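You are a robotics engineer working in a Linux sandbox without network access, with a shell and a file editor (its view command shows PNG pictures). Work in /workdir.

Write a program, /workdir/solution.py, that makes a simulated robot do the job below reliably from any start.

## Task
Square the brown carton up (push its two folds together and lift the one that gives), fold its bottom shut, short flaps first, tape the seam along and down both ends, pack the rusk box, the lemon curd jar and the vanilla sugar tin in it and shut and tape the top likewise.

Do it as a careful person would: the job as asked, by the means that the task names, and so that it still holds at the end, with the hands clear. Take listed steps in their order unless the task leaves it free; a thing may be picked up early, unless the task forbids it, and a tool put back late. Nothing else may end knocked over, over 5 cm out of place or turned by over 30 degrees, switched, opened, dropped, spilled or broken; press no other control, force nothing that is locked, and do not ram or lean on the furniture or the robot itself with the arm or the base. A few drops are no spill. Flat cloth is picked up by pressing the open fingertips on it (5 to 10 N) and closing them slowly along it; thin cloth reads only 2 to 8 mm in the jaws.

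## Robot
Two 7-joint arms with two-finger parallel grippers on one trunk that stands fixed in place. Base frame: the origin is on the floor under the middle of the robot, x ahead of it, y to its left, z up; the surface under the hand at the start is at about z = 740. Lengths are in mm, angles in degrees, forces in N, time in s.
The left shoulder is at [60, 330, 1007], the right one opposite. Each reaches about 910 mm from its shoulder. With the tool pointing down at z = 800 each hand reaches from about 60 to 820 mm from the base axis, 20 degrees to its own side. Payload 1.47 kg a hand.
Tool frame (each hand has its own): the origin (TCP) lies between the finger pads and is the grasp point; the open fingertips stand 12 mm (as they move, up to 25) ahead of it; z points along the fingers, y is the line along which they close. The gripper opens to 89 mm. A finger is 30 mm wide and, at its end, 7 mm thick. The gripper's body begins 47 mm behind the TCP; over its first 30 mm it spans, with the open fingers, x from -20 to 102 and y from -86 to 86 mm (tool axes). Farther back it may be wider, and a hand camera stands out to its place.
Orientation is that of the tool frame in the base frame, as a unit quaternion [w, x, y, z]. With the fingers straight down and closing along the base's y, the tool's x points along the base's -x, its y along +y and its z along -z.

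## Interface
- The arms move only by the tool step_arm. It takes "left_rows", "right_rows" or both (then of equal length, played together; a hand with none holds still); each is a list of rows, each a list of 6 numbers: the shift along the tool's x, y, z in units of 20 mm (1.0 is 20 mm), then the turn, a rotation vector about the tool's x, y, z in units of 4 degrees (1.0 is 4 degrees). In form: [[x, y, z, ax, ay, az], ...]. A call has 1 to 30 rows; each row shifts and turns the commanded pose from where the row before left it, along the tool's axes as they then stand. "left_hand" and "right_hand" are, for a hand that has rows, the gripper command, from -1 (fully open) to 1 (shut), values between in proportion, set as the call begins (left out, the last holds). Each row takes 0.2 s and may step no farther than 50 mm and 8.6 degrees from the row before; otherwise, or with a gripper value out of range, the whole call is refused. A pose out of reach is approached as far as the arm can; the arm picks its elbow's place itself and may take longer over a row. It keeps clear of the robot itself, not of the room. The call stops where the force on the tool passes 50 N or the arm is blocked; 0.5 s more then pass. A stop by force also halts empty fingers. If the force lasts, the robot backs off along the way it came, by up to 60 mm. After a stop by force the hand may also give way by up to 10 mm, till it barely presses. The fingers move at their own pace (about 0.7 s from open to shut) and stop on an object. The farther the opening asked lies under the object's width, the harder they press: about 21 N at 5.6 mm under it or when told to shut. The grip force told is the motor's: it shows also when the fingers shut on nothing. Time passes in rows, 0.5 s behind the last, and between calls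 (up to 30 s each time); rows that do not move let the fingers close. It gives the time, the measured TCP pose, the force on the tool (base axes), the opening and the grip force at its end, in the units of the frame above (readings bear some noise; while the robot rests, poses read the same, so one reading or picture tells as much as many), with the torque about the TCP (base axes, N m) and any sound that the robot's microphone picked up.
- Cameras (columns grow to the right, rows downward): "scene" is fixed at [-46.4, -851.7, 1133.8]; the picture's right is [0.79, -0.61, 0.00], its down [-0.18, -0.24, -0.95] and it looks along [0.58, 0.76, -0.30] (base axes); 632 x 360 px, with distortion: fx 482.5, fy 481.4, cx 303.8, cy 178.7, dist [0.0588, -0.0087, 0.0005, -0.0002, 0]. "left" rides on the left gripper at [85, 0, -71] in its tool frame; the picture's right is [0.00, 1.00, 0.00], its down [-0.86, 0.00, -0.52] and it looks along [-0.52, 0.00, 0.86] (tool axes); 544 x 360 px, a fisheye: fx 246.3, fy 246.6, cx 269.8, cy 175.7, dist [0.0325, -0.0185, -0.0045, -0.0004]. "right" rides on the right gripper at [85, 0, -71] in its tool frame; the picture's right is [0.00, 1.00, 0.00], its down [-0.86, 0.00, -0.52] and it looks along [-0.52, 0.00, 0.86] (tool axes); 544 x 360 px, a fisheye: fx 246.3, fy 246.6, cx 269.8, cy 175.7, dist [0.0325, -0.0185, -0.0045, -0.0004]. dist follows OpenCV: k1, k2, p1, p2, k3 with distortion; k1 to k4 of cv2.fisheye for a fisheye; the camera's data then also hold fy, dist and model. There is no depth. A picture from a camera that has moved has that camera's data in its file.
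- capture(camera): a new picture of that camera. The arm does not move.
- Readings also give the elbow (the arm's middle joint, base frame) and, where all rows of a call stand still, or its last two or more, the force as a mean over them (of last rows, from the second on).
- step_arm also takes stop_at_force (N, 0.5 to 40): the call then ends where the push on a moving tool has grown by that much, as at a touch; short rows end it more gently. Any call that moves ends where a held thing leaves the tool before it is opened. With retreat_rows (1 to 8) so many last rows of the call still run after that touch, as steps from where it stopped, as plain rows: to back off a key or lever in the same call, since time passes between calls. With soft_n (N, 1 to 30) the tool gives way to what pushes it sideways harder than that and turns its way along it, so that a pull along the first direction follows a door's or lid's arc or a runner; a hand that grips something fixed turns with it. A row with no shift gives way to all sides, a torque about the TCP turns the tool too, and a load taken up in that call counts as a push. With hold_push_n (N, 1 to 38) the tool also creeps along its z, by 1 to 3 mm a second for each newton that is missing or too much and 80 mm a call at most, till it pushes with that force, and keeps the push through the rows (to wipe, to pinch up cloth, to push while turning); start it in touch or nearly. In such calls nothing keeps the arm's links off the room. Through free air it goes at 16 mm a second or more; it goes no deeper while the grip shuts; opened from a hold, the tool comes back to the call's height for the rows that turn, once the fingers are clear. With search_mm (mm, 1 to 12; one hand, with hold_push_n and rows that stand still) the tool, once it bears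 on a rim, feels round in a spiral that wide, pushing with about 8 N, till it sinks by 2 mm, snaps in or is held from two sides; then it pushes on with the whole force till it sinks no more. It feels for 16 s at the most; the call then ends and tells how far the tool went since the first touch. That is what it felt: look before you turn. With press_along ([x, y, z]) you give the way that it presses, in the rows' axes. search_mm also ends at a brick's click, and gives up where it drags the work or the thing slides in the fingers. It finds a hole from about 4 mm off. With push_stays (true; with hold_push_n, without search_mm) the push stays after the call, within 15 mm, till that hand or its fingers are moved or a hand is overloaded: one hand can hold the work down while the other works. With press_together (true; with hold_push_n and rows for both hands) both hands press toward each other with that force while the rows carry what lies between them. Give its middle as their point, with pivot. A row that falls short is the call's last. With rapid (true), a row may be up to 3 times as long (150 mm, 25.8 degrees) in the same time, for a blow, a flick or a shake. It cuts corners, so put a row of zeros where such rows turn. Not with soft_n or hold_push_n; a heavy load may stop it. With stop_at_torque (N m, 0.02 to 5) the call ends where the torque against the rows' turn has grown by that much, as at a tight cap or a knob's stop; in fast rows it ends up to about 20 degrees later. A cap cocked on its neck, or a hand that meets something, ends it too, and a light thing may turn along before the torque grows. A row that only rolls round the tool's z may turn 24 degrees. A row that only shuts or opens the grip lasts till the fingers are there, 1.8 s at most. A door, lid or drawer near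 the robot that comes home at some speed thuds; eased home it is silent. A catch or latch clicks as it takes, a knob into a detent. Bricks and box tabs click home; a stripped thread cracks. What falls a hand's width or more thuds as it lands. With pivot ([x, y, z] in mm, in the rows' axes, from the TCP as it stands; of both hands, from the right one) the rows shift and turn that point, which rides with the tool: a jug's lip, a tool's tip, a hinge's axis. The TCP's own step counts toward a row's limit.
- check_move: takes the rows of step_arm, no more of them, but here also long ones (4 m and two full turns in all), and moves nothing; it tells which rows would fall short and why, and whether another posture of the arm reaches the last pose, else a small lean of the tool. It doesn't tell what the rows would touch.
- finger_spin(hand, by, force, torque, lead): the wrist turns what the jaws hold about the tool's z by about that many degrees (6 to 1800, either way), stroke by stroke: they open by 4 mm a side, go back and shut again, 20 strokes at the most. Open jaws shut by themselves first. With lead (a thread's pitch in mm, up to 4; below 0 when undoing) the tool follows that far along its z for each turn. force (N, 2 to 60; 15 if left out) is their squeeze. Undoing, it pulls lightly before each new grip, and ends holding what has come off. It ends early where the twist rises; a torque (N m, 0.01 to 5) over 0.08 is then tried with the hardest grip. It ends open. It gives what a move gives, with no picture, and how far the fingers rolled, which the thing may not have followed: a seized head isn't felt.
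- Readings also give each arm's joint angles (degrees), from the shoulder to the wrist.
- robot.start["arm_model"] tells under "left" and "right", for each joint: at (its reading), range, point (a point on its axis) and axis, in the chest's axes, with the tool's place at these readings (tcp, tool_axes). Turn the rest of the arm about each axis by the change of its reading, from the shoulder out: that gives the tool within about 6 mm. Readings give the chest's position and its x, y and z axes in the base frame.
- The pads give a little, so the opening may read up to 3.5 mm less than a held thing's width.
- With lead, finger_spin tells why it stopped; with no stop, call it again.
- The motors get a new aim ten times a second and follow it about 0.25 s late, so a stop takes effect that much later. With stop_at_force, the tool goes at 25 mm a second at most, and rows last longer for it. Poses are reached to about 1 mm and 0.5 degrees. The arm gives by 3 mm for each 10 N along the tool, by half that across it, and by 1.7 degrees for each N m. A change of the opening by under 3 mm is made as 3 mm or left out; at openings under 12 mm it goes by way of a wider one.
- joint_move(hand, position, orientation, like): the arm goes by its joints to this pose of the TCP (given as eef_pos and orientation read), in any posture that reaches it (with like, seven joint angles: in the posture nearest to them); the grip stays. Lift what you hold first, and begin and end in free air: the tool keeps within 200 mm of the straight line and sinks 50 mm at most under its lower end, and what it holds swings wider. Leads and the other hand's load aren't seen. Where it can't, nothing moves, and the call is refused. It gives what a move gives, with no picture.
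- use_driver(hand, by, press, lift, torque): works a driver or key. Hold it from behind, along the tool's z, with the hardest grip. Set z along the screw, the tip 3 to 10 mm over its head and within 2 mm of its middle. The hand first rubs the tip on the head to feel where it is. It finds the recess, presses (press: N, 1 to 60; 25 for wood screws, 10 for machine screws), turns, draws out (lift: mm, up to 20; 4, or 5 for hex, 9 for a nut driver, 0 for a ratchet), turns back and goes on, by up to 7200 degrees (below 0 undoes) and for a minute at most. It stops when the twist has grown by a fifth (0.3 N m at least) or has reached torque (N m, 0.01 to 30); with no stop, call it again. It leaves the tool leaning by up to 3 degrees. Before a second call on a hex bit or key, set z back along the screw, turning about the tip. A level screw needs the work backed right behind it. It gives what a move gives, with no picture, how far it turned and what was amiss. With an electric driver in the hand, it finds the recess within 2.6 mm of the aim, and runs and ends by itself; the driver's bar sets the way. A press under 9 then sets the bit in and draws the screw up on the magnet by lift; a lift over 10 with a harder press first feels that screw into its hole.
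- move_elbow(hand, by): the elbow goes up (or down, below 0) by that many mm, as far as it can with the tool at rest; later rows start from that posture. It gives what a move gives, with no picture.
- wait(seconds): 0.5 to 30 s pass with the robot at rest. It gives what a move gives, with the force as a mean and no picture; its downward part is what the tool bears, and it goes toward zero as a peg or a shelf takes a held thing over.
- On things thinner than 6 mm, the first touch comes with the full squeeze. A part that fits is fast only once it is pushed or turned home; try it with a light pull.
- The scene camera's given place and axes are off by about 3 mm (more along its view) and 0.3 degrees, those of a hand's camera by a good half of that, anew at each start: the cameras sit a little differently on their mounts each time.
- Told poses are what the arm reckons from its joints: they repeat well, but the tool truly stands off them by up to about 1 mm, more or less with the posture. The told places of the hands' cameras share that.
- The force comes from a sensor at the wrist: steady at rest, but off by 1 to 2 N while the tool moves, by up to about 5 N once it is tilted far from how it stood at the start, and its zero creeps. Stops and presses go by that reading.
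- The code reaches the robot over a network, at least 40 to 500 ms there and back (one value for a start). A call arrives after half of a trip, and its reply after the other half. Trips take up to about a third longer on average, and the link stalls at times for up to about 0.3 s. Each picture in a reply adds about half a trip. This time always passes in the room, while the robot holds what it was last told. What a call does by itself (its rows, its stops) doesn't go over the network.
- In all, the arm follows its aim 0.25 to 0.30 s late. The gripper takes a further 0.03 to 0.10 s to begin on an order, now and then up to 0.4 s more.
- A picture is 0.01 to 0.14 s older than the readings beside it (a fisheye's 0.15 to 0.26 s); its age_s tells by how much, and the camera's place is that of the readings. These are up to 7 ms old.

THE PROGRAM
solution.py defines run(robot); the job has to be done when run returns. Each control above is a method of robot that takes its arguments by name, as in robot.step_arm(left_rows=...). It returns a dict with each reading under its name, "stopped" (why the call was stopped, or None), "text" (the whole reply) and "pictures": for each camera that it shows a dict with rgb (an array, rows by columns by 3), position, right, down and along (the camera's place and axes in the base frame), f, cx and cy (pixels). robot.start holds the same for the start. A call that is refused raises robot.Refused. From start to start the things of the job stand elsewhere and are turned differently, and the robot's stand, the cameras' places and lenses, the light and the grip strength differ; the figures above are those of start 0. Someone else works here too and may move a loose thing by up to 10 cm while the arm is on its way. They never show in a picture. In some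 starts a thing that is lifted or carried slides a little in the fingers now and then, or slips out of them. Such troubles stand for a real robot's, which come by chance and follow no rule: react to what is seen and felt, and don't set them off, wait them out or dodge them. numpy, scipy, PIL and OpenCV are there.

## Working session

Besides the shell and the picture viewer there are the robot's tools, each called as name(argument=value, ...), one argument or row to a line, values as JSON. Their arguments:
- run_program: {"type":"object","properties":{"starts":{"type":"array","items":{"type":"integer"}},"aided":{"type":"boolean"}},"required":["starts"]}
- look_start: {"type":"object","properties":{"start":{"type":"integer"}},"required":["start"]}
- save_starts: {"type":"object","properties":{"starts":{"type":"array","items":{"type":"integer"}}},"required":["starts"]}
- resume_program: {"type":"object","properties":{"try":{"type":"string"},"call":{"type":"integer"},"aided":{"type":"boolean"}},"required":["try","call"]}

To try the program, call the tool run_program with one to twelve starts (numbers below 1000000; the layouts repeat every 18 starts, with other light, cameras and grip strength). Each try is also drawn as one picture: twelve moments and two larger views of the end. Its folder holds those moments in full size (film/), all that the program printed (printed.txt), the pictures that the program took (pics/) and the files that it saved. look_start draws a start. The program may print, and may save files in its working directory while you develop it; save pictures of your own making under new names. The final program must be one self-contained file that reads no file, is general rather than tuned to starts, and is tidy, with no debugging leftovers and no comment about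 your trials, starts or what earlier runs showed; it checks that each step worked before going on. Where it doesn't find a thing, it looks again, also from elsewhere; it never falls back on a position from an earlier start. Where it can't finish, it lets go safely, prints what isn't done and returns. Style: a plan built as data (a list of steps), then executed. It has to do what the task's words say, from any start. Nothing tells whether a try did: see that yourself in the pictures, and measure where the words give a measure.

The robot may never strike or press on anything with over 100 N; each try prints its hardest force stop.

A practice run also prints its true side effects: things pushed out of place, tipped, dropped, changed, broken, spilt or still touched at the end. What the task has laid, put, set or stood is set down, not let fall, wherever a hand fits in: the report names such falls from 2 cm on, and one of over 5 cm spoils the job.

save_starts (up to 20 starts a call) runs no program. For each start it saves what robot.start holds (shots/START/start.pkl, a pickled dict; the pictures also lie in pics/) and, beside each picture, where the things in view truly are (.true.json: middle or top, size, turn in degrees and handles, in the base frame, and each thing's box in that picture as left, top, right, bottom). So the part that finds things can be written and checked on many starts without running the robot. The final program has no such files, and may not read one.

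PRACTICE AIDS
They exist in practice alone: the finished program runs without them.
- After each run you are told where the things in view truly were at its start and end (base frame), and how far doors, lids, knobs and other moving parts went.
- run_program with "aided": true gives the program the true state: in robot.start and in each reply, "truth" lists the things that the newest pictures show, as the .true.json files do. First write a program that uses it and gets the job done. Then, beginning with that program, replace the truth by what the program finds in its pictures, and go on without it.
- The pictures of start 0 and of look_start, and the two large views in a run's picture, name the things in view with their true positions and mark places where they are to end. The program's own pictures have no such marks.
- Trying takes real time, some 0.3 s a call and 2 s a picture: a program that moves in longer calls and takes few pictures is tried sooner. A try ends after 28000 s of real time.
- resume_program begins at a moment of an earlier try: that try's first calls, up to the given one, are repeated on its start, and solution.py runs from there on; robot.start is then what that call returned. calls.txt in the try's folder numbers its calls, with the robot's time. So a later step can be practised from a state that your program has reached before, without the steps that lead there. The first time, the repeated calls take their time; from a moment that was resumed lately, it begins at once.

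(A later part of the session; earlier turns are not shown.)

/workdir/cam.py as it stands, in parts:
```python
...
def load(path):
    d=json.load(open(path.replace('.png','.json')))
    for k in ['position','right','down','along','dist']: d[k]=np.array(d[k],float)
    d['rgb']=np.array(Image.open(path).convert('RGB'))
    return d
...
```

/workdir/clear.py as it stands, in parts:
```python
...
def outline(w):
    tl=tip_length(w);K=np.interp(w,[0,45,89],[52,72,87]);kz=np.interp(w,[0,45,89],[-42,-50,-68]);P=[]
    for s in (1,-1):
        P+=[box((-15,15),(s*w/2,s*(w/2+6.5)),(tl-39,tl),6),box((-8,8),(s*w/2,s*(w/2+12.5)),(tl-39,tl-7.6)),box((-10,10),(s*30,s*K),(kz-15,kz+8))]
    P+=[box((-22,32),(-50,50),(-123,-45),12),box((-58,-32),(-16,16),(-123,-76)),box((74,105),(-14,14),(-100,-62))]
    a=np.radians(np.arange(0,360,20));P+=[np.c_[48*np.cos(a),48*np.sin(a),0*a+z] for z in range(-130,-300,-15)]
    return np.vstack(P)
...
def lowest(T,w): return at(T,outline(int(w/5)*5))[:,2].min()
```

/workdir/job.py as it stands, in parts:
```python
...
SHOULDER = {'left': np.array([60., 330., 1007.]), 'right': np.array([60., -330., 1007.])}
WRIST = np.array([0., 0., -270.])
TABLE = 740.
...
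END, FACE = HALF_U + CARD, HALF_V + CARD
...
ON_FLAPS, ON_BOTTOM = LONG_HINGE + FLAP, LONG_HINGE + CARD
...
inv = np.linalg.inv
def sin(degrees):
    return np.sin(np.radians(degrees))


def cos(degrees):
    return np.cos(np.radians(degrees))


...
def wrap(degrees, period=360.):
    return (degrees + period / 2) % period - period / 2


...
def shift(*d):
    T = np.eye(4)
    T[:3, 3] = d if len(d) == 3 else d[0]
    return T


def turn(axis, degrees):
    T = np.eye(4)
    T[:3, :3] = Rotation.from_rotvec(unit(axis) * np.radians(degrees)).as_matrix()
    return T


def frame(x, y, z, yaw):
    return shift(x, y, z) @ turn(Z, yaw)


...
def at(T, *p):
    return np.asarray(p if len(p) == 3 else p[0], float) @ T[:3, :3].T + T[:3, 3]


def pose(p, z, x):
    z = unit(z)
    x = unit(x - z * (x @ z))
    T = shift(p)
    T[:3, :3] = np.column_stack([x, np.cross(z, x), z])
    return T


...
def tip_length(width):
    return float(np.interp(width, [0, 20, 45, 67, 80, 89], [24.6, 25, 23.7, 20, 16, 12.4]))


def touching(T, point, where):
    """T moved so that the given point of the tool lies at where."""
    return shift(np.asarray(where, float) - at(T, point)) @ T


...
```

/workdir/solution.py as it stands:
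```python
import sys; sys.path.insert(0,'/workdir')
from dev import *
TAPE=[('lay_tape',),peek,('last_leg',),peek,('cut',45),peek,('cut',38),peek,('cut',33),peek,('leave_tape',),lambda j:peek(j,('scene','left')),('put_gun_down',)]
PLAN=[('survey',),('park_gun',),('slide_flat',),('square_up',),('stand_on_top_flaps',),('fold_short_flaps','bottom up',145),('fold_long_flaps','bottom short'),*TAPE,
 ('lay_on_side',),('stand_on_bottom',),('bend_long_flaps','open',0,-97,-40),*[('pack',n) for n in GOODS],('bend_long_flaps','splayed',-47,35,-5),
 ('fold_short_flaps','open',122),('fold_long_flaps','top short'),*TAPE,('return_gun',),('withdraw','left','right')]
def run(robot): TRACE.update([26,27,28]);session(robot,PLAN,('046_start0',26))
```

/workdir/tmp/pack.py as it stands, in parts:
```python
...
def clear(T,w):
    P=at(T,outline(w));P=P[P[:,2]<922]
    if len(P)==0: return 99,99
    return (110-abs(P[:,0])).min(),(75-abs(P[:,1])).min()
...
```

```bash
cd /workdir; cat > tmp/stance.py <<'E'
import sys;sys.path.insert(0,'/workdir')
import pickle,kin,clear,numpy as np
from job import *
np.set_printoptions(precision=0,suppress=True,linewidth=200)
st=pickle.load(open('shots/0/start.pkl','rb'));A=kin.Arm(st,'left')
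def hand(c,contact,slope,wrist,off=0):
    T=pose(np.zeros(3),[cos(slope),0,-sin(slope)],-Z);T=touching(T,[-15,0,tip_length(45)],[-(END+off),0,0])
    return c@shift(0,*contact)@turn(X,wrist)@T
def ik(T,q0,j3=5):
    best=None
    for j5 in (-90,0,90,170):
        q=np.array([35,10,j3,130,j5,50,0.])
        f=lambda x:(lambda F:np.r_[(F[:3,3]-T[:3,3])/300,Rotation.from_matrix(F[:3,:3]@T[:3,:3].T).as_rotvec()])(A.fk(np.r_[x[:2],j3,x[2:]])[0])
        r=optimize.least_squares(f,np.delete(q,2));q=np.r_[r.x[:2],j3,r.x[2:]];q=wrap(q)
        if r.cost<1e-6 and q[5]>0: return q
    return q
for name,c,goal,contact,opts in (('tube',frame(450,-200,TABLE+FACE,-90),frame(430,-170,TABLE+ON_FLAPS,-97),(0,38),[(38,52),(38,35),(30,35),(30,45),(38,25)]),
  ('third',frame(470,-180,TABLE+FACE,-85),frame(430,-170,TABLE+ON_BOTTOM,-97),(-24,38),[(55,52),(45,35)]),
  ('third95',frame(470,-180,TABLE+FACE,-97),frame(430,-170,TABLE+ON_BOTTOM,-97),(-24,38),[(55,52),(45,45),(45,35),(38,35),(38,45),(33,40)]),
  ('third105',frame(470,-180,TABLE+FACE,-105),frame(430,-170,TABLE+ON_BOTTOM,-97),(-24,38),[(45,45),(38,45)])):
  for o in opts:
    a,b=hand(c,contact,*o,32),hand(goal@turn(X,-90),contact,*o)
    P=at(b,clear.outline(45));low=P[P[:,2]<800]
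    print(name,o,ik(a,0),'near',np.linalg.norm(at(a,WRIST)-SHOULDER['left']).round(),ik(b,0),'low',(clear.lowest(a,45)-740).round(),(P[:,2].min()-740).round(),'u',at(inv(goal),low)[:,0].min().round() if len(low) else '')
E
python tmp/stance.py
```

```text
tube (38, 52) [ 31.  10.   5. 142. 149.  42. -44.] near 298.0 [16. 36.  5. 98. 58. 77. 92.] low 72.0 84.0 u 
tube (38, 35) [ 31.  10.   5. 138. 130.  33. -14.] near 327.0 [ 14.  45.   5.  88.  58.  89. 106.] low 74.0 79.0 u 
tube (30, 35) [ 26.  13.   5. 139. 125.  45. -14.] near 339.0 [ 13.  42.   5.  96.  65.  86. 100.] low 58.0 73.0 u 
tube (30, 45) [ 26.  13.   5. 141. 133.  48. -29.] near 325.0 [ 14.  38.   5. 100.  66.  80.  92.] low 63.0 73.0 u 
tube (38, 25) [ 31.  10.   5. 136. 116.  32.   6.] near 350.0 [ 14.  50.   5.  82.  59.  96. 114.] low 73.0 70.0 u 
third (55, 52) [  40.    4.    5.  143. -164.   27.  -76.] near 269.0 [ 20.  44.   5.  85.  42.  79. 101.] low 83.0 46.0 u -147.0
third (45, 35) [ 37.   5.   5. 140. 148.  21. -23.] near 290.0 [ 16.  53.   5.  79.  51.  90. 107.] low 82.0 35.0 u -269.0
third95 (55, 52) [ 33.   7.   5. 139. 161.  26. -54.] near 293.0 [ 20.  44.   5.  85.  42.  79. 101.] low 83.0 46.0 u -147.0
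third95 (45, 45) [ 29.   9.   5. 139. 133.  33. -28.] near 320.0 [17. 46.  5. 87. 51. 82. 99.] low 81.0 42.0 u -269.0
third95 (45, 35) [ 29.   9.   5. 136. 117.  29.  -6.] near 345.0 [ 16.  53.   5.  79.  51.  90. 107.] low 82.0 35.0 u -269.0
third95 (38, 35) [ 24.  11.   5. 136. 113.  40.  -7.] near 355.0 [ 15.  50.   5.  86.  58.  87. 102.] low 74.0 30.0 u -285.0
third95 (38, 45) [ 24.  11.   5. 139. 125.  43. -25.] near 335.0 [15. 45.  5. 93. 58. 79. 94.] low 77.0 38.0 u -285.0
third95 (33, 40) [ 21.  13.   5. 137. 115.  48. -16.] near 357.0 [14. 46.  5. 94. 62. 82. 94.] low 66.0 32.0 u -282.0
third105 (45, 45) [ 24.  13.   5. 134. 116.  38. -20.] near 366.0 [17. 46.  5. 87. 51. 82. 99.] low 81.0 42.0 u -269.0
third105 (38, 45) [ 20.  16.   5. 132. 109.  47. -19.] near 386.0 [15. 45.  5. 93. 58. 79. 94.] low 77.0 38.0 u -285.0
```

```bash
cd /workdir; ls; wc -l src/*.py dev.py dry.py solution.py; cat src/a_base.py
```

```text
__pycache__
build.sh
cam.py
clear.py
core.py
dev.py
devrig.py
dry.py
job.py
kin.py
lay.py
montage.py
pics
runs
shots
shots.py
solution.py
src
start0
tmp
viz.py
  140 src/a_base.py
  169 src/b_rig.py
    6 src/c_eyes.py
  417 src/d_job.py
  112 dev.py
   86 dry.py
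    7 solution.py
  937 total
"""Squares up a flat carton, shuts and tapes its bottom, packs it, shuts and tapes its top.

Lengths are in mm, angles in degrees, poses are 4 x 4 matrices in the base frame.
A carton frame has x (called u) along the seam to the robot's right, y (v) away from the robot, z up.
The gun frame lies in the roller's middle, x out of the nose, y to the tape roll, z out of the open side.
"""
import itertools
import re

import cv2
import numpy as np
from scipy import ndimage, optimize
from scipy.spatial.transform import Rotation

X, Y, Z = np.eye(3)
HANDS = ('left', 'right')
SIDE = {'left': -1, 'right': 1}
SHOULDER = {'left': np.array([60., 330., 1007.]), 'right': np.array([60., -330., 1007.])}
WRIST = np.array([0., 0., -270.])
TABLE = 740.

HALF_U, HALF_V, CARD = 110., 75., 3.3
END, FACE = HALF_U + CARD, HALF_V + CARD
SHORT_HINGE, LONG_HINGE, FLAP = 45., 50., 76.
ON_FLAPS, ON_BOTTOM = LONG_HINGE + FLAP, LONG_HINGE + CARD

ROLLER, GUN_LEVEL, HANDLE_WIDTH = 12., TABLE + 29.5, 22.
HANDLE = np.array([-196., 33., 0.])
HUB = np.array([-106., 58.5, 0.])
FIRST_LEG, LAST_LEG = 60., 70.

BOARD = TABLE + 10
GOODS = {'rusk box': (115., 52., 40.), 'lemon curd jar': (52., 52., 45.), 'vanilla sugar tin': (56., 56., 40.)}


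class Trouble(Exception):
    """A step did not come out as it should."""


def require(condition, complaint):
    if not condition:
        raise Trouble(complaint)


# ---------------------------------------------------------------- poses

inv = np.linalg.inv


def sin(degrees):
    return np.sin(np.radians(degrees))


def cos(degrees):
    return np.cos(np.radians(degrees))


def unit(v):
    return np.asarray(v, float) / np.linalg.norm(v)


def wrap(degrees, period=360.):
    return (degrees + period / 2) % period - period / 2


def bearing(v):
    return float(np.degrees(np.arctan2(v[1], v[0])))


def toward(degrees):
    return np.array([cos(degrees), sin(degrees), 0.])


def shift(*d):
    T = np.eye(4)
    T[:3, 3] = d if len(d) == 3 else d[0]
    return T


def turn(axis, degrees):
    T = np.eye(4)
    T[:3, :3] = Rotation.from_rotvec(unit(axis) * np.radians(degrees)).as_matrix()
    return T


def frame(x, y, z, yaw):
    return shift(x, y, z) @ turn(Z, yaw)


def yaw_of(T):
    return bearing(T[:3, 0])


def at(T, *p):
    return np.asarray(p if len(p) == 3 else p[0], float) @ T[:3, :3].T + T[:3, 3]


def pose(p, z, x):
    z = unit(z)
    x = unit(x - z * (x @ z))
    T = shift(p)
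    T[:3, :3] = np.column_stack([x, np.cross(z, x), z])
    return T


def downward(p, heading, lean=0., lean_to=0.):
    """A tool that points down, its x at the given heading, its body leaning to the bearing lean_to."""
    return shift(p) @ turn(toward(lean_to + 90), lean) @ pose(np.zeros(3), -Z, toward(heading))


def gap(A, B):
    angle = np.degrees(Rotation.from_matrix(A[:3, :3].T @ B[:3, :3]).magnitude())
    return np.linalg.norm(B[:3, 3] - A[:3, 3]), angle


def between(A, B, s):
    T = shift(A[:3, 3] + s * (B[:3, 3] - A[:3, 3]))
    step = Rotation.from_matrix(A[:3, :3].T @ B[:3, :3]).as_rotvec()
    T[:3, :3] = A[:3, :3] @ Rotation.from_rotvec(s * step).as_matrix()
    return T


def raised(T, by):
    return shift(0, 0, by) @ T


def steps(a, b, size):
    """Values from just after a to b, no farther apart than size."""
    return np.linspace(a, b, int(np.ceil(abs(b - a) / size)) + 1)[1:]


def tip_length(width):
    return float(np.interp(width, [0, 20, 45, 67, 80, 89], [24.6, 25, 23.7, 20, 16, 12.4]))


def touching(T, point, where):
    """T moved so that the given point of the tool lies at where."""
    return shift(np.asarray(where, float) - at(T, point)) @ T
```

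```bash
cd /workdir; cat src/b_rig.py
```

```text
# ---------------------------------------------------------------- the robot

HAND_BALLS = np.array([[0, 0, 0, 30], [0, 45, -45, 40], [0, -45, -45, 40], [5, 0, -90, 55], [-45, 0, -100, 28],
                       [90, 0, -82, 28], [0, 0, -150, 52], [0, 0, -210, 52], [0, 0, -275, 70]], float)


def strain(hand, T):
    """How far a pose lies beyond what the arm reaches with ease; below zero within that."""
    reach = at(T, WRIST) - SHOULDER[hand]
    twist = abs(wrap(yaw_of(T) - bearing(reach)))
    return max(np.linalg.norm(reach) - 690, 270 - np.linalg.norm(reach), 3 * (twist - 148))


class Rig:
    """Moves the hands along poses and keeps track of what they were last told."""

    def __init__(self, robot):
        self.robot = robot
        self.reading = robot.start
        self.aim = {hand: self.tool(hand) for hand in HANDS}

    def tool(self, hand):
        w, x, y, z = self.reading[hand + '_orientation']
        T = shift(self.reading[hand + '_eef_pos'])
        T[:3, :3] = Rotation.from_quat([x, y, z, w]).as_matrix()
        return T

    def force(self, hand):
        return np.array(self.reading[hand + '_force'])

    def torque(self, hand):
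        return np.array(self.reading[hand + '_ft_torque'])

    def width(self, hand):
        return self.reading[hand + '_width']

    def joints(self, hand):
        return np.array(self.reading[hand + '_joint angles'])

    def picture(self, camera):
        return self.robot.capture(camera=camera)['pictures'][camera]

    def call(self, **arguments):
        self.reading = self.robot.step_arm(**arguments)

    @staticmethod
    def rows(start, path):
        rows = []
        for T in path:
            step, start = inv(start) @ T, T
            spin = Rotation.from_matrix(step[:3, :3]).as_rotvec(degrees=True)
            rows.append([float(n) for n in (*(step[:3, 3] / 20), *(spin / 4))])
        return rows

    def play(self, paths, grips, **options):
        """Runs the paths, a pose a row. Tells whether they ended early at a touch."""
        count, done, restarts = len(next(iter(paths.values()))), 0, 0
        while done < count:
            arguments = dict(options)
            for hand, path in paths.items():
                part = path[done:done + 30]
                arguments[hand + '_rows'] = self.rows(self.aim[hand], part)
                self.aim[hand] = part[-1]
                if hand in grips:
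                    arguments[hand + '_hand'] = float(np.clip(1 - grips[hand] / 44.4, -1, 1))
            self.call(**arguments)
            why = self.reading['stopped']
            if why:
                self.aim = {hand: self.tool(hand) for hand in HANDS}
                if 'left the tool' in why and restarts < 8:
                    restarts += 1
                    done = self.rejoin(paths, done, why)
                    continue
                if 'stop_at_force' in options and 'left the tool' not in why:
                    return True
                raise Trouble(why)
            for hand in paths:
                way, angle = gap(self.aim[hand], self.tool(hand))
                if (way > 5 + 0.8 * np.linalg.norm(self.force(hand))
                        or angle > 3 + 3 * np.linalg.norm(self.torque(hand))):
                    self.aim[hand] = self.tool(hand)
                    raise Trouble(f'the {hand} hand fell short by {way:.0f} mm and {angle:.0f} degrees')
            done += 30
        return False

    def rejoin(self, paths, done, why):
        """The row to go on from after a call ended because the fingers came free of something."""
        count = len(next(iter(paths.values())))
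        told = re.search(r'row (\d+)', why)
        row = min(done + (int(told.group(1)) if told else 30), count - 1)

        def distance(k):
            return sum(way + 3 * angle for way, angle in (gap(self.aim[h], paths[h][k]) for h in paths))
        return min(range(max(done, row - 4), row + 1), key=distance)

    def paths(self, goals, speed, swing):
        """Rows that take the hands through their poses in step, by at most speed mm and swing degrees each."""
        ways = {hand: [self.aim[hand]] + (goal if isinstance(goal, list) else [goal]) for hand, goal in goals.items()}
        longest = max(len(way) for way in ways.values())
        paths = {hand: [] for hand in ways}
        for way in ways.values():
            way += [way[-1]] * (longest - len(way))
        for k in range(longest - 1):
            gaps = [gap(way[k], way[k + 1]) for way in ways.values()]
            count = max(1, int(np.ceil(max(max(d / speed, a / swing) for d, a in gaps) - 1e-6)))
            for hand, way in ways.items():
                paths[hand] += [between(way[k], way[k + 1], (i + 1) / count) for i in range(count)]
        return paths

    def move(self, left=None, right=None, speed=35., swing=7., rest=0, grips=None, **options):
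        """Moves each hand to a pose or through a list of poses, and lets it stand for rest rows."""
        paths = self.paths({hand: goal for hand, goal in zip(HANDS, (left, right)) if goal is not None}, speed, swing)
        return self.play({hand: path + path[-1:] * rest for hand, path in paths.items()}, grips or {}, **options)

    def grip(self, **widths):
        self.move(**{hand: self.aim[hand] for hand in widths}, grips=widths)

    def release(self, hand, width):
        self.call(**{hand + '_rows': [[0.] * 6], hand + '_hand': 1 - width / 44.4})
        self.settle(hand)

    def settle(self, *hands):
        """Takes hands that touch nothing as being where they were told to be."""
        for hand in hands:
            self.aim[hand] = self.tool(hand)

    def route(self, hand, goal, height, detour):
        """Poses that lead up, across at the given height and to the goal, sparing the wrist's last joint.

        The hand does its turning that far out to its own side."""
        def split(T):
            axis = np.cross(-Z, T[:3, 2])
            tilt = axis / (np.linalg.norm(axis) + 1e-9) * np.arccos(np.clip(-T[2, 2], -1, 1))
            heading = bearing(Rotation.from_rotvec(-tilt).apply(T[:3, 0]))
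            outward = bearing(at(T, 0, 0, -200) - SHOULDER[hand])
            return tilt, outward, wrap(heading - outward)

        start = self.aim[hand]
        (tilt0, out0, twist0), (tilt1, out1, twist1) = split(start), split(goal)
        read = -SIDE[hand] * self.joints(hand)[6]
        twist0 = read + wrap(twist0 - read)
        p0, p1 = (np.array([*T[:2, 3], max(T[2, 3], height)]) for T in (start, goal))
        poses = [shift(p0 - start[:3, 3]) @ start]
        for s in np.linspace(0, 1, 7)[0 if detour else 1:]:
            heading = out0 + twist0 + s * (wrap(out1 - out0) + twist1 - twist0)
            T = downward(p0 + s * (p1 - p0) - SIDE[hand] * detour * Y, heading)
            T[:3, :3] = Rotation.from_rotvec(tilt0 + s * (tilt1 - tilt0)).as_matrix() @ T[:3, :3]
            poses.append(T)
        return poses + [shift(p1 - goal[:3, 3]) @ goal] * bool(detour) + [goal]

    def room(self, paths):
        """The least distance between the two hands along the paths."""
        count = len(next(iter(paths.values())))
        left, right = (np.array([at(T, HAND_BALLS[:, :3]) for T in paths.get(hand, [self.aim[hand]] * count)])
                       for hand in HANDS)
        return (np.linalg.norm(left[:, :, None] - right[:, None], axis=-1) - HAND_BALLS[:, 3] - HAND_BALLS[:, 3:]).min()

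    def travel(self, height, left=None, right=None, grips=None, speed=45.):
        """Takes the hands through free air, each round the other."""
        goals = {hand: goal for hand, goal in zip(HANDS, (left, right)) if goal is not None}
        wanted = min(15, self.room({hand: [self.aim[hand], goal] for hand, goal in goals.items()}) - 8)
        for detour in (0, 60, 120, 180):
            paths = self.paths({hand: self.route(hand, goal, height, detour) for hand, goal in goals.items()}, speed, 8.4)
            if self.room(paths) > wanted:
                self.play(paths, grips or {})
                return self.settle(*goals)
        raise Trouble("the hands are in each other's way")
```

```bash
cd /workdir; cat src/d_job.py
```

```text
# ---------------------------------------------------------------- the job

WORK_YAW = -97.
SHUT_TIP = np.array([[a * x, b * y, z] for x, y, z in ((15, 6, 24.6), (8, 12.5, 17))
                     for a in (1, -1) for b in (1, -1)])
CARRY_GRIP = pose(HANDLE, [sin(47), 0, -cos(47)], X)
DRAG_GRIP = pose(HANDLE, -Z, X)
SET_ROWS = 10

# where each good stands in the carton: u, v, the height of the floor, the tool's heading and its lean to that side
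PLACES = {'rusk box': (0, 4, -LONG_HINGE, 90, -13), 'lemon curd jar': (71, -11, -SHORT_HINGE, 147, 17),
          'vanilla sugar tin': (-71, -11, -SHORT_HINGE, 33, 17)}


def on_flap(tool, hinge, outward, angle, radius, off=0., inside=False):
    """The shut fingertips, turned like tool, on a flap that is folded in by angle; in the carton's frame."""
    along = Z * cos(angle) - outward * sin(angle)
    normal = (outward * cos(angle) + Z * sin(angle)) * (-1 if inside else 1)
    tip = np.array([0, 0, tip_length(0)])
    depth = -(((SHUT_TIP - tip) @ tool[:3, :3].T) @ normal).min()
    return touching(tool, tip, hinge + radius * along + normal * (depth + off + (0 if inside else CARD)))


class Job:
    def __init__(self, robot):
        self.rig = Rig(robot)
        self.eyes = Eyes(self.rig)
        self.flat = self.box = self.gun = self.gun_home = self.spot = self.in_hand = self.hold = None
        self.goods = {}

    # ---- looking round

    def survey(self):
        self.flat = self.eyes.flat_carton()
        self.gun_home = self.gun = self.eyes.gun()
        self.goods = {name: self.eyes.good(name) for name in GOODS}
        x = float(np.clip(self.flat[0, 3] - 80, 425, 440))
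        self.spot = np.array([x, self.clear_of_goods(x, WORK_YAW, END + 112, -170.)])
        self.withdraw('left')

    def clear_of_goods(self, x, yaw, distance, most):
        """The y, at most the given one, of a carton's middle that has all goods that far off its left."""
        u = toward(yaw)
        return min([most] + [(T[:2, 3] @ u[:2] + distance - x * u[0]) / u[1] for T in self.goods.values()])

    def withdraw(self, *hands, height=1030.):
        self.rig.travel(height, **{hand: downward([400, -500 * SIDE[hand], height], 0) for hand in hands})

    def find_box(self, state):
        rig = self.rig
        left = rig.aim['left']
        beside = at(inv(self.box), left[:3, 3])[0] + 260
        if beside > 0 and state != 'shut':
            rig.move(left=shift(-beside * self.box[:3, 0] + max(0, 920 - left[2, 3]) * Z) @ left)
        self.box = self.eyes.box(self.box, state)
        return self.box

    def feel(self, hand, place, direction, offset, wanted, free):
        """The offset along direction, a way in the carton's frame, at which the hand at place bears with that force."""
        direction = self.box[:3, :3] @ direction
        for _ in range(12):
            self.rig.move(**{hand: shift(offset * direction) @ place}, speed=3, rest=2)
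            felt = -(self.rig.force(hand) - free) @ direction
            if abs(felt - wanted) < 1.2:
                return offset
            offset += float(np.clip((wanted - felt) * 0.6, -3, 3))
        raise Trouble(f'the {hand} hand does not find the carton')

    # ---- the tape gun

    def drag_gun(self, *way):
        rig = self.rig
        self.gun = self.eyes.gun(self.gun)
        grip = self.gun @ DRAG_GRIP
        rig.travel(900, right=raised(grip, 60), grips={'right': 50})
        rig.move(right=grip, speed=15)
        rig.grip(right=0)
        require(abs(rig.width('right') - HANDLE_WIDTH) < 4, 'the fingers missed the handle of the tape gun')
        rig.move(right=[raised(T @ DRAG_GRIP, 1) for T in way], speed=15, swing=3)
        self.gun = way[-1]
        rig.release('right', 45)
        rig.move(right=raised(rig.aim['right'], 60))

    def parking(self):
        hub = at(self.gun_home, HUB)
        return frame(735, hub[1] - 25, GUN_LEVEL, 5) @ shift(-HUB)

    def park_gun(self):
        self.drag_gun(shift(10, -20, 0) @ self.gun, self.parking())

    def return_gun(self):
        self.drag_gun(shift(10, -20, 0) @ self.gun_home, self.gun_home)

    def pick_gun(self):
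        rig = self.rig
        self.gun = self.eyes.gun(self.gun)
        grip = self.gun @ CARRY_GRIP
        rig.travel(880, right=raised(grip, 14), grips={'right': 44})
        rig.move(right=raised(grip, -9), speed=2, stop_at_force=4)
        rig.grip(right=0)
        require(abs(rig.width('right') - HANDLE_WIDTH) < 4, 'the fingers missed the handle of the tape gun')
        self.in_hand = inv(self.gun) @ rig.tool('right')
        rig.move(right=raised(self.gun, 35) @ self.in_hand, speed=8)

    def put_gun_down(self):
        rig = self.rig
        self.gun = self.parking()
        rig.move(right=self.gun_swing()[::-1] + [raised(self.gun, 35) @ self.in_hand], speed=22, swing=5)
        rig.move(right=raised(self.gun, -10) @ self.in_hand, speed=4, stop_at_force=5)
        rig.release('right', 44)
        rig.move(right=raised(rig.aim['right'], 70))
        self.in_hand = None

    def gun_swing(self):
        """The way of the hand from above the lying gun to beside the carton, its wrist going straight."""
        first, last = raised(self.gun, 130) @ self.in_hand, self.roller(200, 40, 10, 20)
        return [between(first @ shift(WRIST), last @ shift(WRIST), s) @ shift(-WRIST) for s in np.linspace(0, 1, 7)]

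    # ---- squaring up

    def slide_flat(self):
        rig = self.rig
        goal = frame(450, self.clear_of_goods(450, -90, HALF_U + 150, min(-130., self.flat[1, 3] - 15)), TABLE, -90)

        def hands(carton, height):
            return {hand: carton @ touching(downward(np.zeros(3), 90, lean, 180), [0, 0, tip_length(0)], [u, 0, height])
                    for hand, u, lean in (('left', -60, 20), ('right', 205, 0))}
        for _ in range(3):
            self.flat = self.eyes.flat_carton(self.flat)
            way, angle = gap(self.flat, goal)
            if way < 18 and angle < 6:
                return
            rig.travel(880, **hands(self.flat, 30), grips={'left': 0, 'right': 0})
            rig.move(**hands(self.flat, 2), speed=6, rest=1)
            aside = shift(0, -25, 0)
            stations = [hands(T, 2) for T in (aside @ self.flat, aside @ goal, goal)]
            rig.move(**{hand: [s[hand] for s in stations] for hand in HANDS}, speed=10, swing=2)
            rig.move(**hands(goal, 60), speed=15)
            rig.move(left=shift(0, 130, 100) @ rig.aim['left'])
            self.flat = goal
        raise Trouble('the flat carton does not slide to where there is room')

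    def square_up(self):
        rig, C = self.rig, self.flat
        tip = tip_length(60)

        def stop(u, lean):
            return C @ shift(u, 0, 1 + 30 * sin(lean) + max(0, lean - 6) / 2) @ turn(Y, -lean) @ pose([-15, 0, tip], -Z, -X)

        def lifter(u, z, overhang):
            return C @ shift(u, 0, z) @ turn(Y, -overhang) @ pose([15, 0, tip - 10], -Z, -X)

        def presser(u, z, lean):
            return C @ shift(u, 0, z) @ turn(Y, lean) @ pose([0, 0, tip], -Z, -X)

        def fold(angle):
            return HALF_U + 2 * HALF_V * cos(angle) + CARD * sin(angle), CARD + 2 + 2 * HALF_V * sin(angle)

        def backing(angle, push=0.):
            return stop(-HALF_U + push - CARD * sin(angle), np.interp(angle, [50, 82], [6, 18]))

        def opening(angle):
            share = np.interp(angle, [9, 16, 30], [1, 0.55, 0.12])
            u, z = fold(angle)
            return backing(angle, 20 * share), lifter(u - 12 * share, z, np.interp(angle, [10, 40], [12, 0]))

        def overfolding(angle, off=0.):
            push = np.interp(angle, [32, 60, 72, 82, 100, 130], [4, 1.5, 2, 6, 6, 3]) - off
            lean = np.interp(angle, [30, 62, 82, 100], [60, 50, 15, 0])
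            way = np.interp(angle, [60, 82], [angle / 2, 90])
            return presser(HALF_U + 1.5 + 2 * HALF_V * cos(angle) - push * cos(way),
                           CARD + 2.5 + 2 * HALF_V * sin(angle) - push * sin(way), lean)

        def both(pairs, **how):
            rig.move([pair[0] for pair in pairs], [pair[1] for pair in pairs], **how)

        rig.travel(860, stop(-118, 6), lifter(268, 11, 12), grips={'left': 60, 'right': 60}, speed=30)
        rig.move(stop(-HALF_U + 20, 6), lifter(260 - 12, 11, 12), speed=2, rest=1)
        both([opening(a) for a in steps(2, 16, 1.8)], speed=2)
        both([opening(a) for a in steps(16, 30, 3.5)], speed=8, rest=2)
        require(np.linalg.norm(rig.force('right')) < 15, 'the carton did not open')
        both([opening(a) for a in steps(30, 82, 6)], speed=10, rest=SET_ROWS)
        both([(backing(a, 2.5), lifter(*fold(a), 0)) for a in steps(82, 12, 5)], speed=10)
        rig.move(right=[lifter(285, 45, 0), overfolding(14, 25)])
        both([(backing(14, 2.5), overfolding(14))], speed=6)
        both([(backing(a, 2.5), overfolding(a)) for a in steps(14, 84, 4)], speed=8, rest=2)
        require(rig.force('right')[2] > 3, 'the fingers lost the fold of the carton')
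        rig.move(left=[stop(-122, 18), raised(stop(-135, 18), 60), raised(stop(-260, 18), 200)], speed=25)
        rig.move(right=[overfolding(a) for a in steps(84, 132, 4)], speed=9)
        for peak in range(136, 152, 3):
            rig.move(right=overfolding(peak), speed=4, rest=2)
            if rig.force('right')[2] > 9:
                break
        rig.move(right=[overfolding(a) for a in (*[peak] * SET_ROWS, *steps(peak, 92, 4))], speed=9)
        rig.move(right=raised(rig.aim['right'], 20), speed=3)
        self.box = C @ shift(0, 0, FACE)

    # ---- turning the carton over

    def roll(self, state, goal, contact, **stance):
        """Takes the carton between both hands and sets it down at goal, rolled a quarter turn away from the robot."""
        rig = self.rig
        start = self.find_box(state)
        corners = box_corners(state)

        def hands(carton, off):
            poses = {}
            for hand, side in SIDE.items():
                slope, wrist = stance[hand]
                T = pose(np.zeros(3), [-side * cos(slope), 0, -sin(slope)], -Z)
                T = touching(T, [-15, 0, tip_length(45)], [side * (END + off), 0, 0])
                poses[hand] = carton @ shift(0, *contact) @ turn(X, wrist) @ T
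            return poses

        def squeeze(carton):
            return (rig.force('right') - rig.force('left')) @ carton[:3, 0] / 2

        def rolled(s):
            T = between(start, goal @ turn(X, -90), s)
            return raised(T, TABLE + 10 - at(T, corners)[:, 2].min())

        rig.travel(start[2, 3] + corners[:, 2].max() + 60, **hands(start, 32), grips={'left': 45, 'right': 45})
        rig.move(**hands(start, 18), speed=12, rest=2)
        free, off = squeeze(start), -4.
        for _ in range(5):
            rig.move(**hands(start, off), speed=3, rest=2)
            missing = 8 - (squeeze(start) - free)
            if abs(missing) < 1.2:
                break
            off -= float(np.clip(missing * 0.7, -3, 3))
        require(abs(missing) < 3, 'the carton is not between the hands')
        path = [hands(rolled(s), off) for s in np.linspace(0, 1, 16)]
        rig.move(**{hand: [p[hand] for p in path] for hand in HANDS}, speed=16, swing=6, rest=2)
        held = squeeze(goal) - free > 3
        end = goal @ turn(X, -90)
        rig.move(**hands(raised(end, -0.5), off), speed=4, rest=1)
        rig.move(**{hand: [T, raised(T, 60)] for hand, T in hands(end, 22).items()}, speed=15)
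        self.box = goal
        require(held, 'the carton slipped from between the hands')

    def stand_on_top_flaps(self):
        self.roll('tube', frame(*self.spot, TABLE + ON_FLAPS, WORK_YAW), (0, 38), left=(38, 52), right=(32, 45))

    def lay_on_side(self):
        self.roll('taped bottom up', frame(470, self.spot[1] - 10, TABLE + FACE, -85), (-38, 0), left=(38, 40), right=(32, 20))

    def stand_on_bottom(self):
        self.roll('taped on side', frame(*self.spot, TABLE + ON_BOTTOM, WORK_YAW), (-24, 38), left=(55, 52), right=(38, 50))

    # ---- flaps

    def fold_short_flaps(self, state, peak):
        rig = self.rig
        F = self.find_box(state)

        def tips(angles, off=0.):
            return {hand: [F @ on_flap(downward(np.zeros(3), 90 - 90 * side, np.interp(a, [110, 150], [15, 6]), 90 - 90 * side),
                                       np.array([side * HALF_U, 0, SHORT_HINGE]), side * X, a,
                                       np.interp(a, [110, 165], [52, 42]), off) for a in angles]
                    for hand, side in SIDE.items()}
        start = tips([0], 14)
        rig.travel(F[2, 3] + ON_FLAPS + 45, start['left'][0], start['right'][0], grips={'left': 0, 'right': 0})
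        rig.move(**tips([0, *steps(0, peak, 8), *[peak] * SET_ROWS, *steps(peak, 55, 10)]), speed=9)
        rig.move(**{hand: shift(F[:3, :3] @ [side * 45, 0, 80]) @ rig.aim[hand] for hand, side in SIDE.items()}, speed=20)

    def fold_long_flaps(self, state):
        rig = self.rig
        F = self.find_box(state)
        clear = F[2, 3] + ON_FLAPS + 45

        def fork(height):
            T = downward(np.zeros(3), 90, 12, 90)
            return F @ touching(T, [15, 0, tip_length(89)], [0, 48, SHORT_HINGE + height])

        def near(angle, bite=0.):
            T = downward(np.zeros(3), -90, np.interp(angle, [0, 55], [12, 25]), -90)
            hinge = np.array([-45, -HALF_V, LONG_HINGE])
            if angle > 65:
                return F @ on_flap(T, hinge, -Y, angle, np.interp(angle, [65, 73], [74, 47]))
            along, outer = Z * cos(angle) + Y * sin(angle), Z * sin(angle) - Y * cos(angle)
            bite *= np.interp(angle, [35, 62], [1, 0])
            return F @ touching(T, [0, 0, tip_length(0)], hinge + (FLAP - bite) * along + CARD * outer)

        def far(angle, off=0.):
            T = downward(np.zeros(3), 90, np.interp(angle, [0, 70], [12, 25]), 90)
            return F @ on_flap(T, np.array([88, HALF_V, LONG_HINGE]), Y, angle, np.interp(angle, [40, 90], [60, 55]), off)

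        rig.travel(clear, near(0, -20), fork(50), grips={'left': 0, 'right': 89})
        free = rig.force('left')
        rig.move(near(0, -3), fork(-5), speed=6, rest=1)
        bite = self.feel('left', near(0), -Z, 2., 6, free)
        rig.move(left=[near(a, bite) for a in (*steps(0, 65, 5), *steps(65, 73, 2), *steps(73, 90, 5))]
                 + [self.holder(-45, -42, -15)], speed=7, rest=2)
        require((rig.force('left') - free)[2] > 5, 'the first long flap did not go down')
        rig.move(right=fork(40), speed=10)
        rig.travel(clear, right=far(0, 25), grips={'right': 0})
        rig.move(right=[far(a) for a in (0, *steps(0, 90, 8))] + [far(90, -8)], speed=9)
        self.hold = self.holder(18, -6, -9, 30)
        rig.move(left=[self.holder(-45, -42, -2), self.holder(18, -6, 0, 30), self.hold], speed=6, rest=1)
        rig.move(right=shift(F[:3, :3] @ [30, 30, 70]) @ rig.aim['right'], speed=12)

    def holder(self, u, v, height, lean=25.):
        """The left hand with its fingertips' lower edge that high above the shut flaps."""
        T = downward(np.zeros(3), -90, lean, -90)
        return self.box @ touching(T, [15, 0, tip_length(0)], [u, v, ON_BOTTOM + height])

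    def bend_long_flaps(self, state, first, peak, last):
        """Pushes both long flaps at once from the first angle to the peak, and lets them spring back to the last."""
        rig = self.rig
        F = self.find_box(state)

        def tip(side, angle, off):
            T, hinge = downward(np.zeros(3), 0, 15, 90 * side), np.array([0, side * HALF_V, LONG_HINGE])
            if peak < first:
                return on_flap(T, hinge, side * Y, angle, 62, off, inside=True)
            edge = hinge + FLAP * (Z * cos(angle) - side * Y * sin(angle)) + side * (CARD + off) * Y
            return touching(T, [0, 12.5 * side, tip_length(0) - 16], edge)

        def tips(angles, off=0.):
            return {hand: [F @ tip(side, a, off) for a in angles] for hand, side in SIDE.items()}
        start = tips([first], 9 if peak < first else 22)
        rig.travel(F[2, 3] + ON_FLAPS + 45, start['left'][0], start['right'][0], grips={'left': 0, 'right': 0})
        rig.move(**tips([first, *steps(first, peak, 8), *[peak] * SET_ROWS, *steps(peak, last, 10)]), speed=9)
        rig.move(**{hand: raised(rig.aim[hand], 70) for hand in HANDS}, speed=20)

    # ---- taping

    def roller(self, u, height, tilt, v=0.):
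        """The hand that holds the roller at u and that high above the shut flaps, the handle tilted ahead.

        Beside the seam the gun leans back over it, which keeps the wrist in reach."""
        gun = pose(np.zeros(3), Y, -Z * cos(tilt) - X * sin(tilt))
        return self.box @ shift(u, v, ON_BOTTOM + height) @ turn(X, v / 8) @ gun @ self.in_hand

    def lay_tape(self):
        rig = self.rig
        self.find_box('shut')
        self.pick_gun()
        wall, top = END + ROLLER, ROLLER
        rig.move(right=self.gun_swing() + [self.roller(150, 30, 10, 72), self.roller(-50, 30, 10, 72),
                                           self.roller(-wall - 30, 20, 12, 20)], speed=24, swing=5)
        rig.move(left=self.hold, right=self.roller(-wall - 14, -FIRST_LEG, 8), speed=12, rest=2)
        rig.settle('right')
        free = rig.force('right')

        start = -wall + self.feel('right', self.roller(-wall, -FIRST_LEG, 8), X, -2., 4.5, free)
        rig.move(right=[self.roller(start, 19, 8), self.roller(-END + 8, 19, 10), self.roller(-END + 10, 9, 10)], speed=4)
        level = top - self.feel('right', self.roller(-END + 12, top, 10), -Z, 5., 8, free)
        rig.move(left=[raised(self.hold, 18), self.holder(-20, -68, 8, 32), self.holder(-20, -68, -7, 32)], speed=10)
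        rig.move(right=[self.roller(20, level, 25), self.roller(END - 10, level - 2, 52)], speed=7, swing=3)
        rig.move(right=[self.roller(wall, level - 2, 52), self.roller(wall + 5, level - 6, 52), self.roller(wall + 4, -22, 52)],
                 speed=3)
        finish = wall - self.feel('right', self.roller(wall, -22, 52), -X, 0., 4.5, free)
        self.finish = finish

    def last_leg(self):
        self.rig.move(right=self.roller(self.finish, -LAST_LEG, 52), speed=4, rest=2)

    def cut(self, tilt):
        self.rig.move(right=self.roller(self.finish, -LAST_LEG, tilt), swing=2, rest=2)

    def leave_tape(self):
        rig = self.rig
        wall = END + ROLLER
        rig.move(right=[self.roller(wall + 40, -LAST_LEG, 36), self.roller(wall + 60, 0, 20)], speed=8, swing=4, rest=2)
        rig.move(left=[self.holder(-20, -68, 10, 32), self.holder(-150, -66, 110)], speed=20)

    # ---- packing

    def pack(self, name):
        rig = self.rig
        F = self.find_box('splayed')
        u, v, floor, heading, lean = PLACES[name]
        length, width, height = GOODS[name]
        place = F @ frame(u, v, floor, heading)
        grip = downward([4 if length > width else 0, 0, 28], 0, lean, 0) @ shift(0, 0, -16)

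        def choose(hand):
            good = self.goods[name]
            others = [T for other, T in self.goods.items() if other != name and T[2, 3] == BOARD]
            yaws = yaw_of(good) + np.arange(0, 360, 180 if length > width else 15)

            def cost(T):
                fingers = at(T, [[0, 44, 0], [0, -44, 0]])
                room = min([50] + [np.linalg.norm(p - other[:3, 3]) for p in fingers for other in others])
                return (max(-40, strain(hand, T @ grip), strain(hand, raised(T @ grip, 150)), strain(hand, raised(place @ grip, 150)))
                        + 2 * (50 - room) + max(0, at(T, 130, 0, 0)[0] - 600) / 3 + gap(T, place)[1] / 30)
            return min(((cost(T), hand, T) for T in (frame(*good[:3, 3], yaw) for yaw in yaws)), key=lambda option: option[0])

        _, hand, T = min(map(choose, HANDS), key=lambda option: option[0])
        clear = F[2, 3] + ON_FLAPS + 70
        self.withdraw('right' if hand == 'left' else 'left')
        for _ in range(4):
            rig.travel(clear, **{hand: raised(T @ grip, 75)}, grips={hand: width + 20})
            self.goods[name] = self.eyes.good(name, self.goods[name], hand)
            aimed, T = T, choose(hand)[2]
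            clear = BOARD + 110
            if gap(aimed, T)[0] < 10:
                break
        rig.travel(clear, **{hand: raised(T @ grip, 35)})
        rig.move(**{hand: T @ grip}, speed=8)
        rig.grip(**{hand: width - 6})
        require(abs(rig.width(hand) - width) < 5, f'the fingers missed the {name}')
        rig.travel(F[2, 3] + ON_FLAPS + 65, **{hand: raised(place @ grip, 150)}, speed=25)
        rig.move(**{hand: raised(place @ grip, 12)}, speed=12)
        rig.move(**{hand: raised(place @ grip, -8)}, speed=2, stop_at_force=3)
        rig.release(hand, width + 6)
        rig.move(**{hand: raised(rig.aim[hand], 160)}, speed=15)
        self.goods[name] = place


def box_corners(state):
    low, high = {'tube': (-ON_FLAPS, ON_FLAPS), 'taped bottom up': (-ON_FLAPS, ON_BOTTOM),
                 'taped on side': (-ON_FLAPS, ON_BOTTOM)}[state]
    lying = state != 'taped bottom up'
    return np.array([[u, h, w] if lying else [u, w, h]
                     for u in (-END, END) for w in (-FACE, FACE) for h in (low, high)])
```

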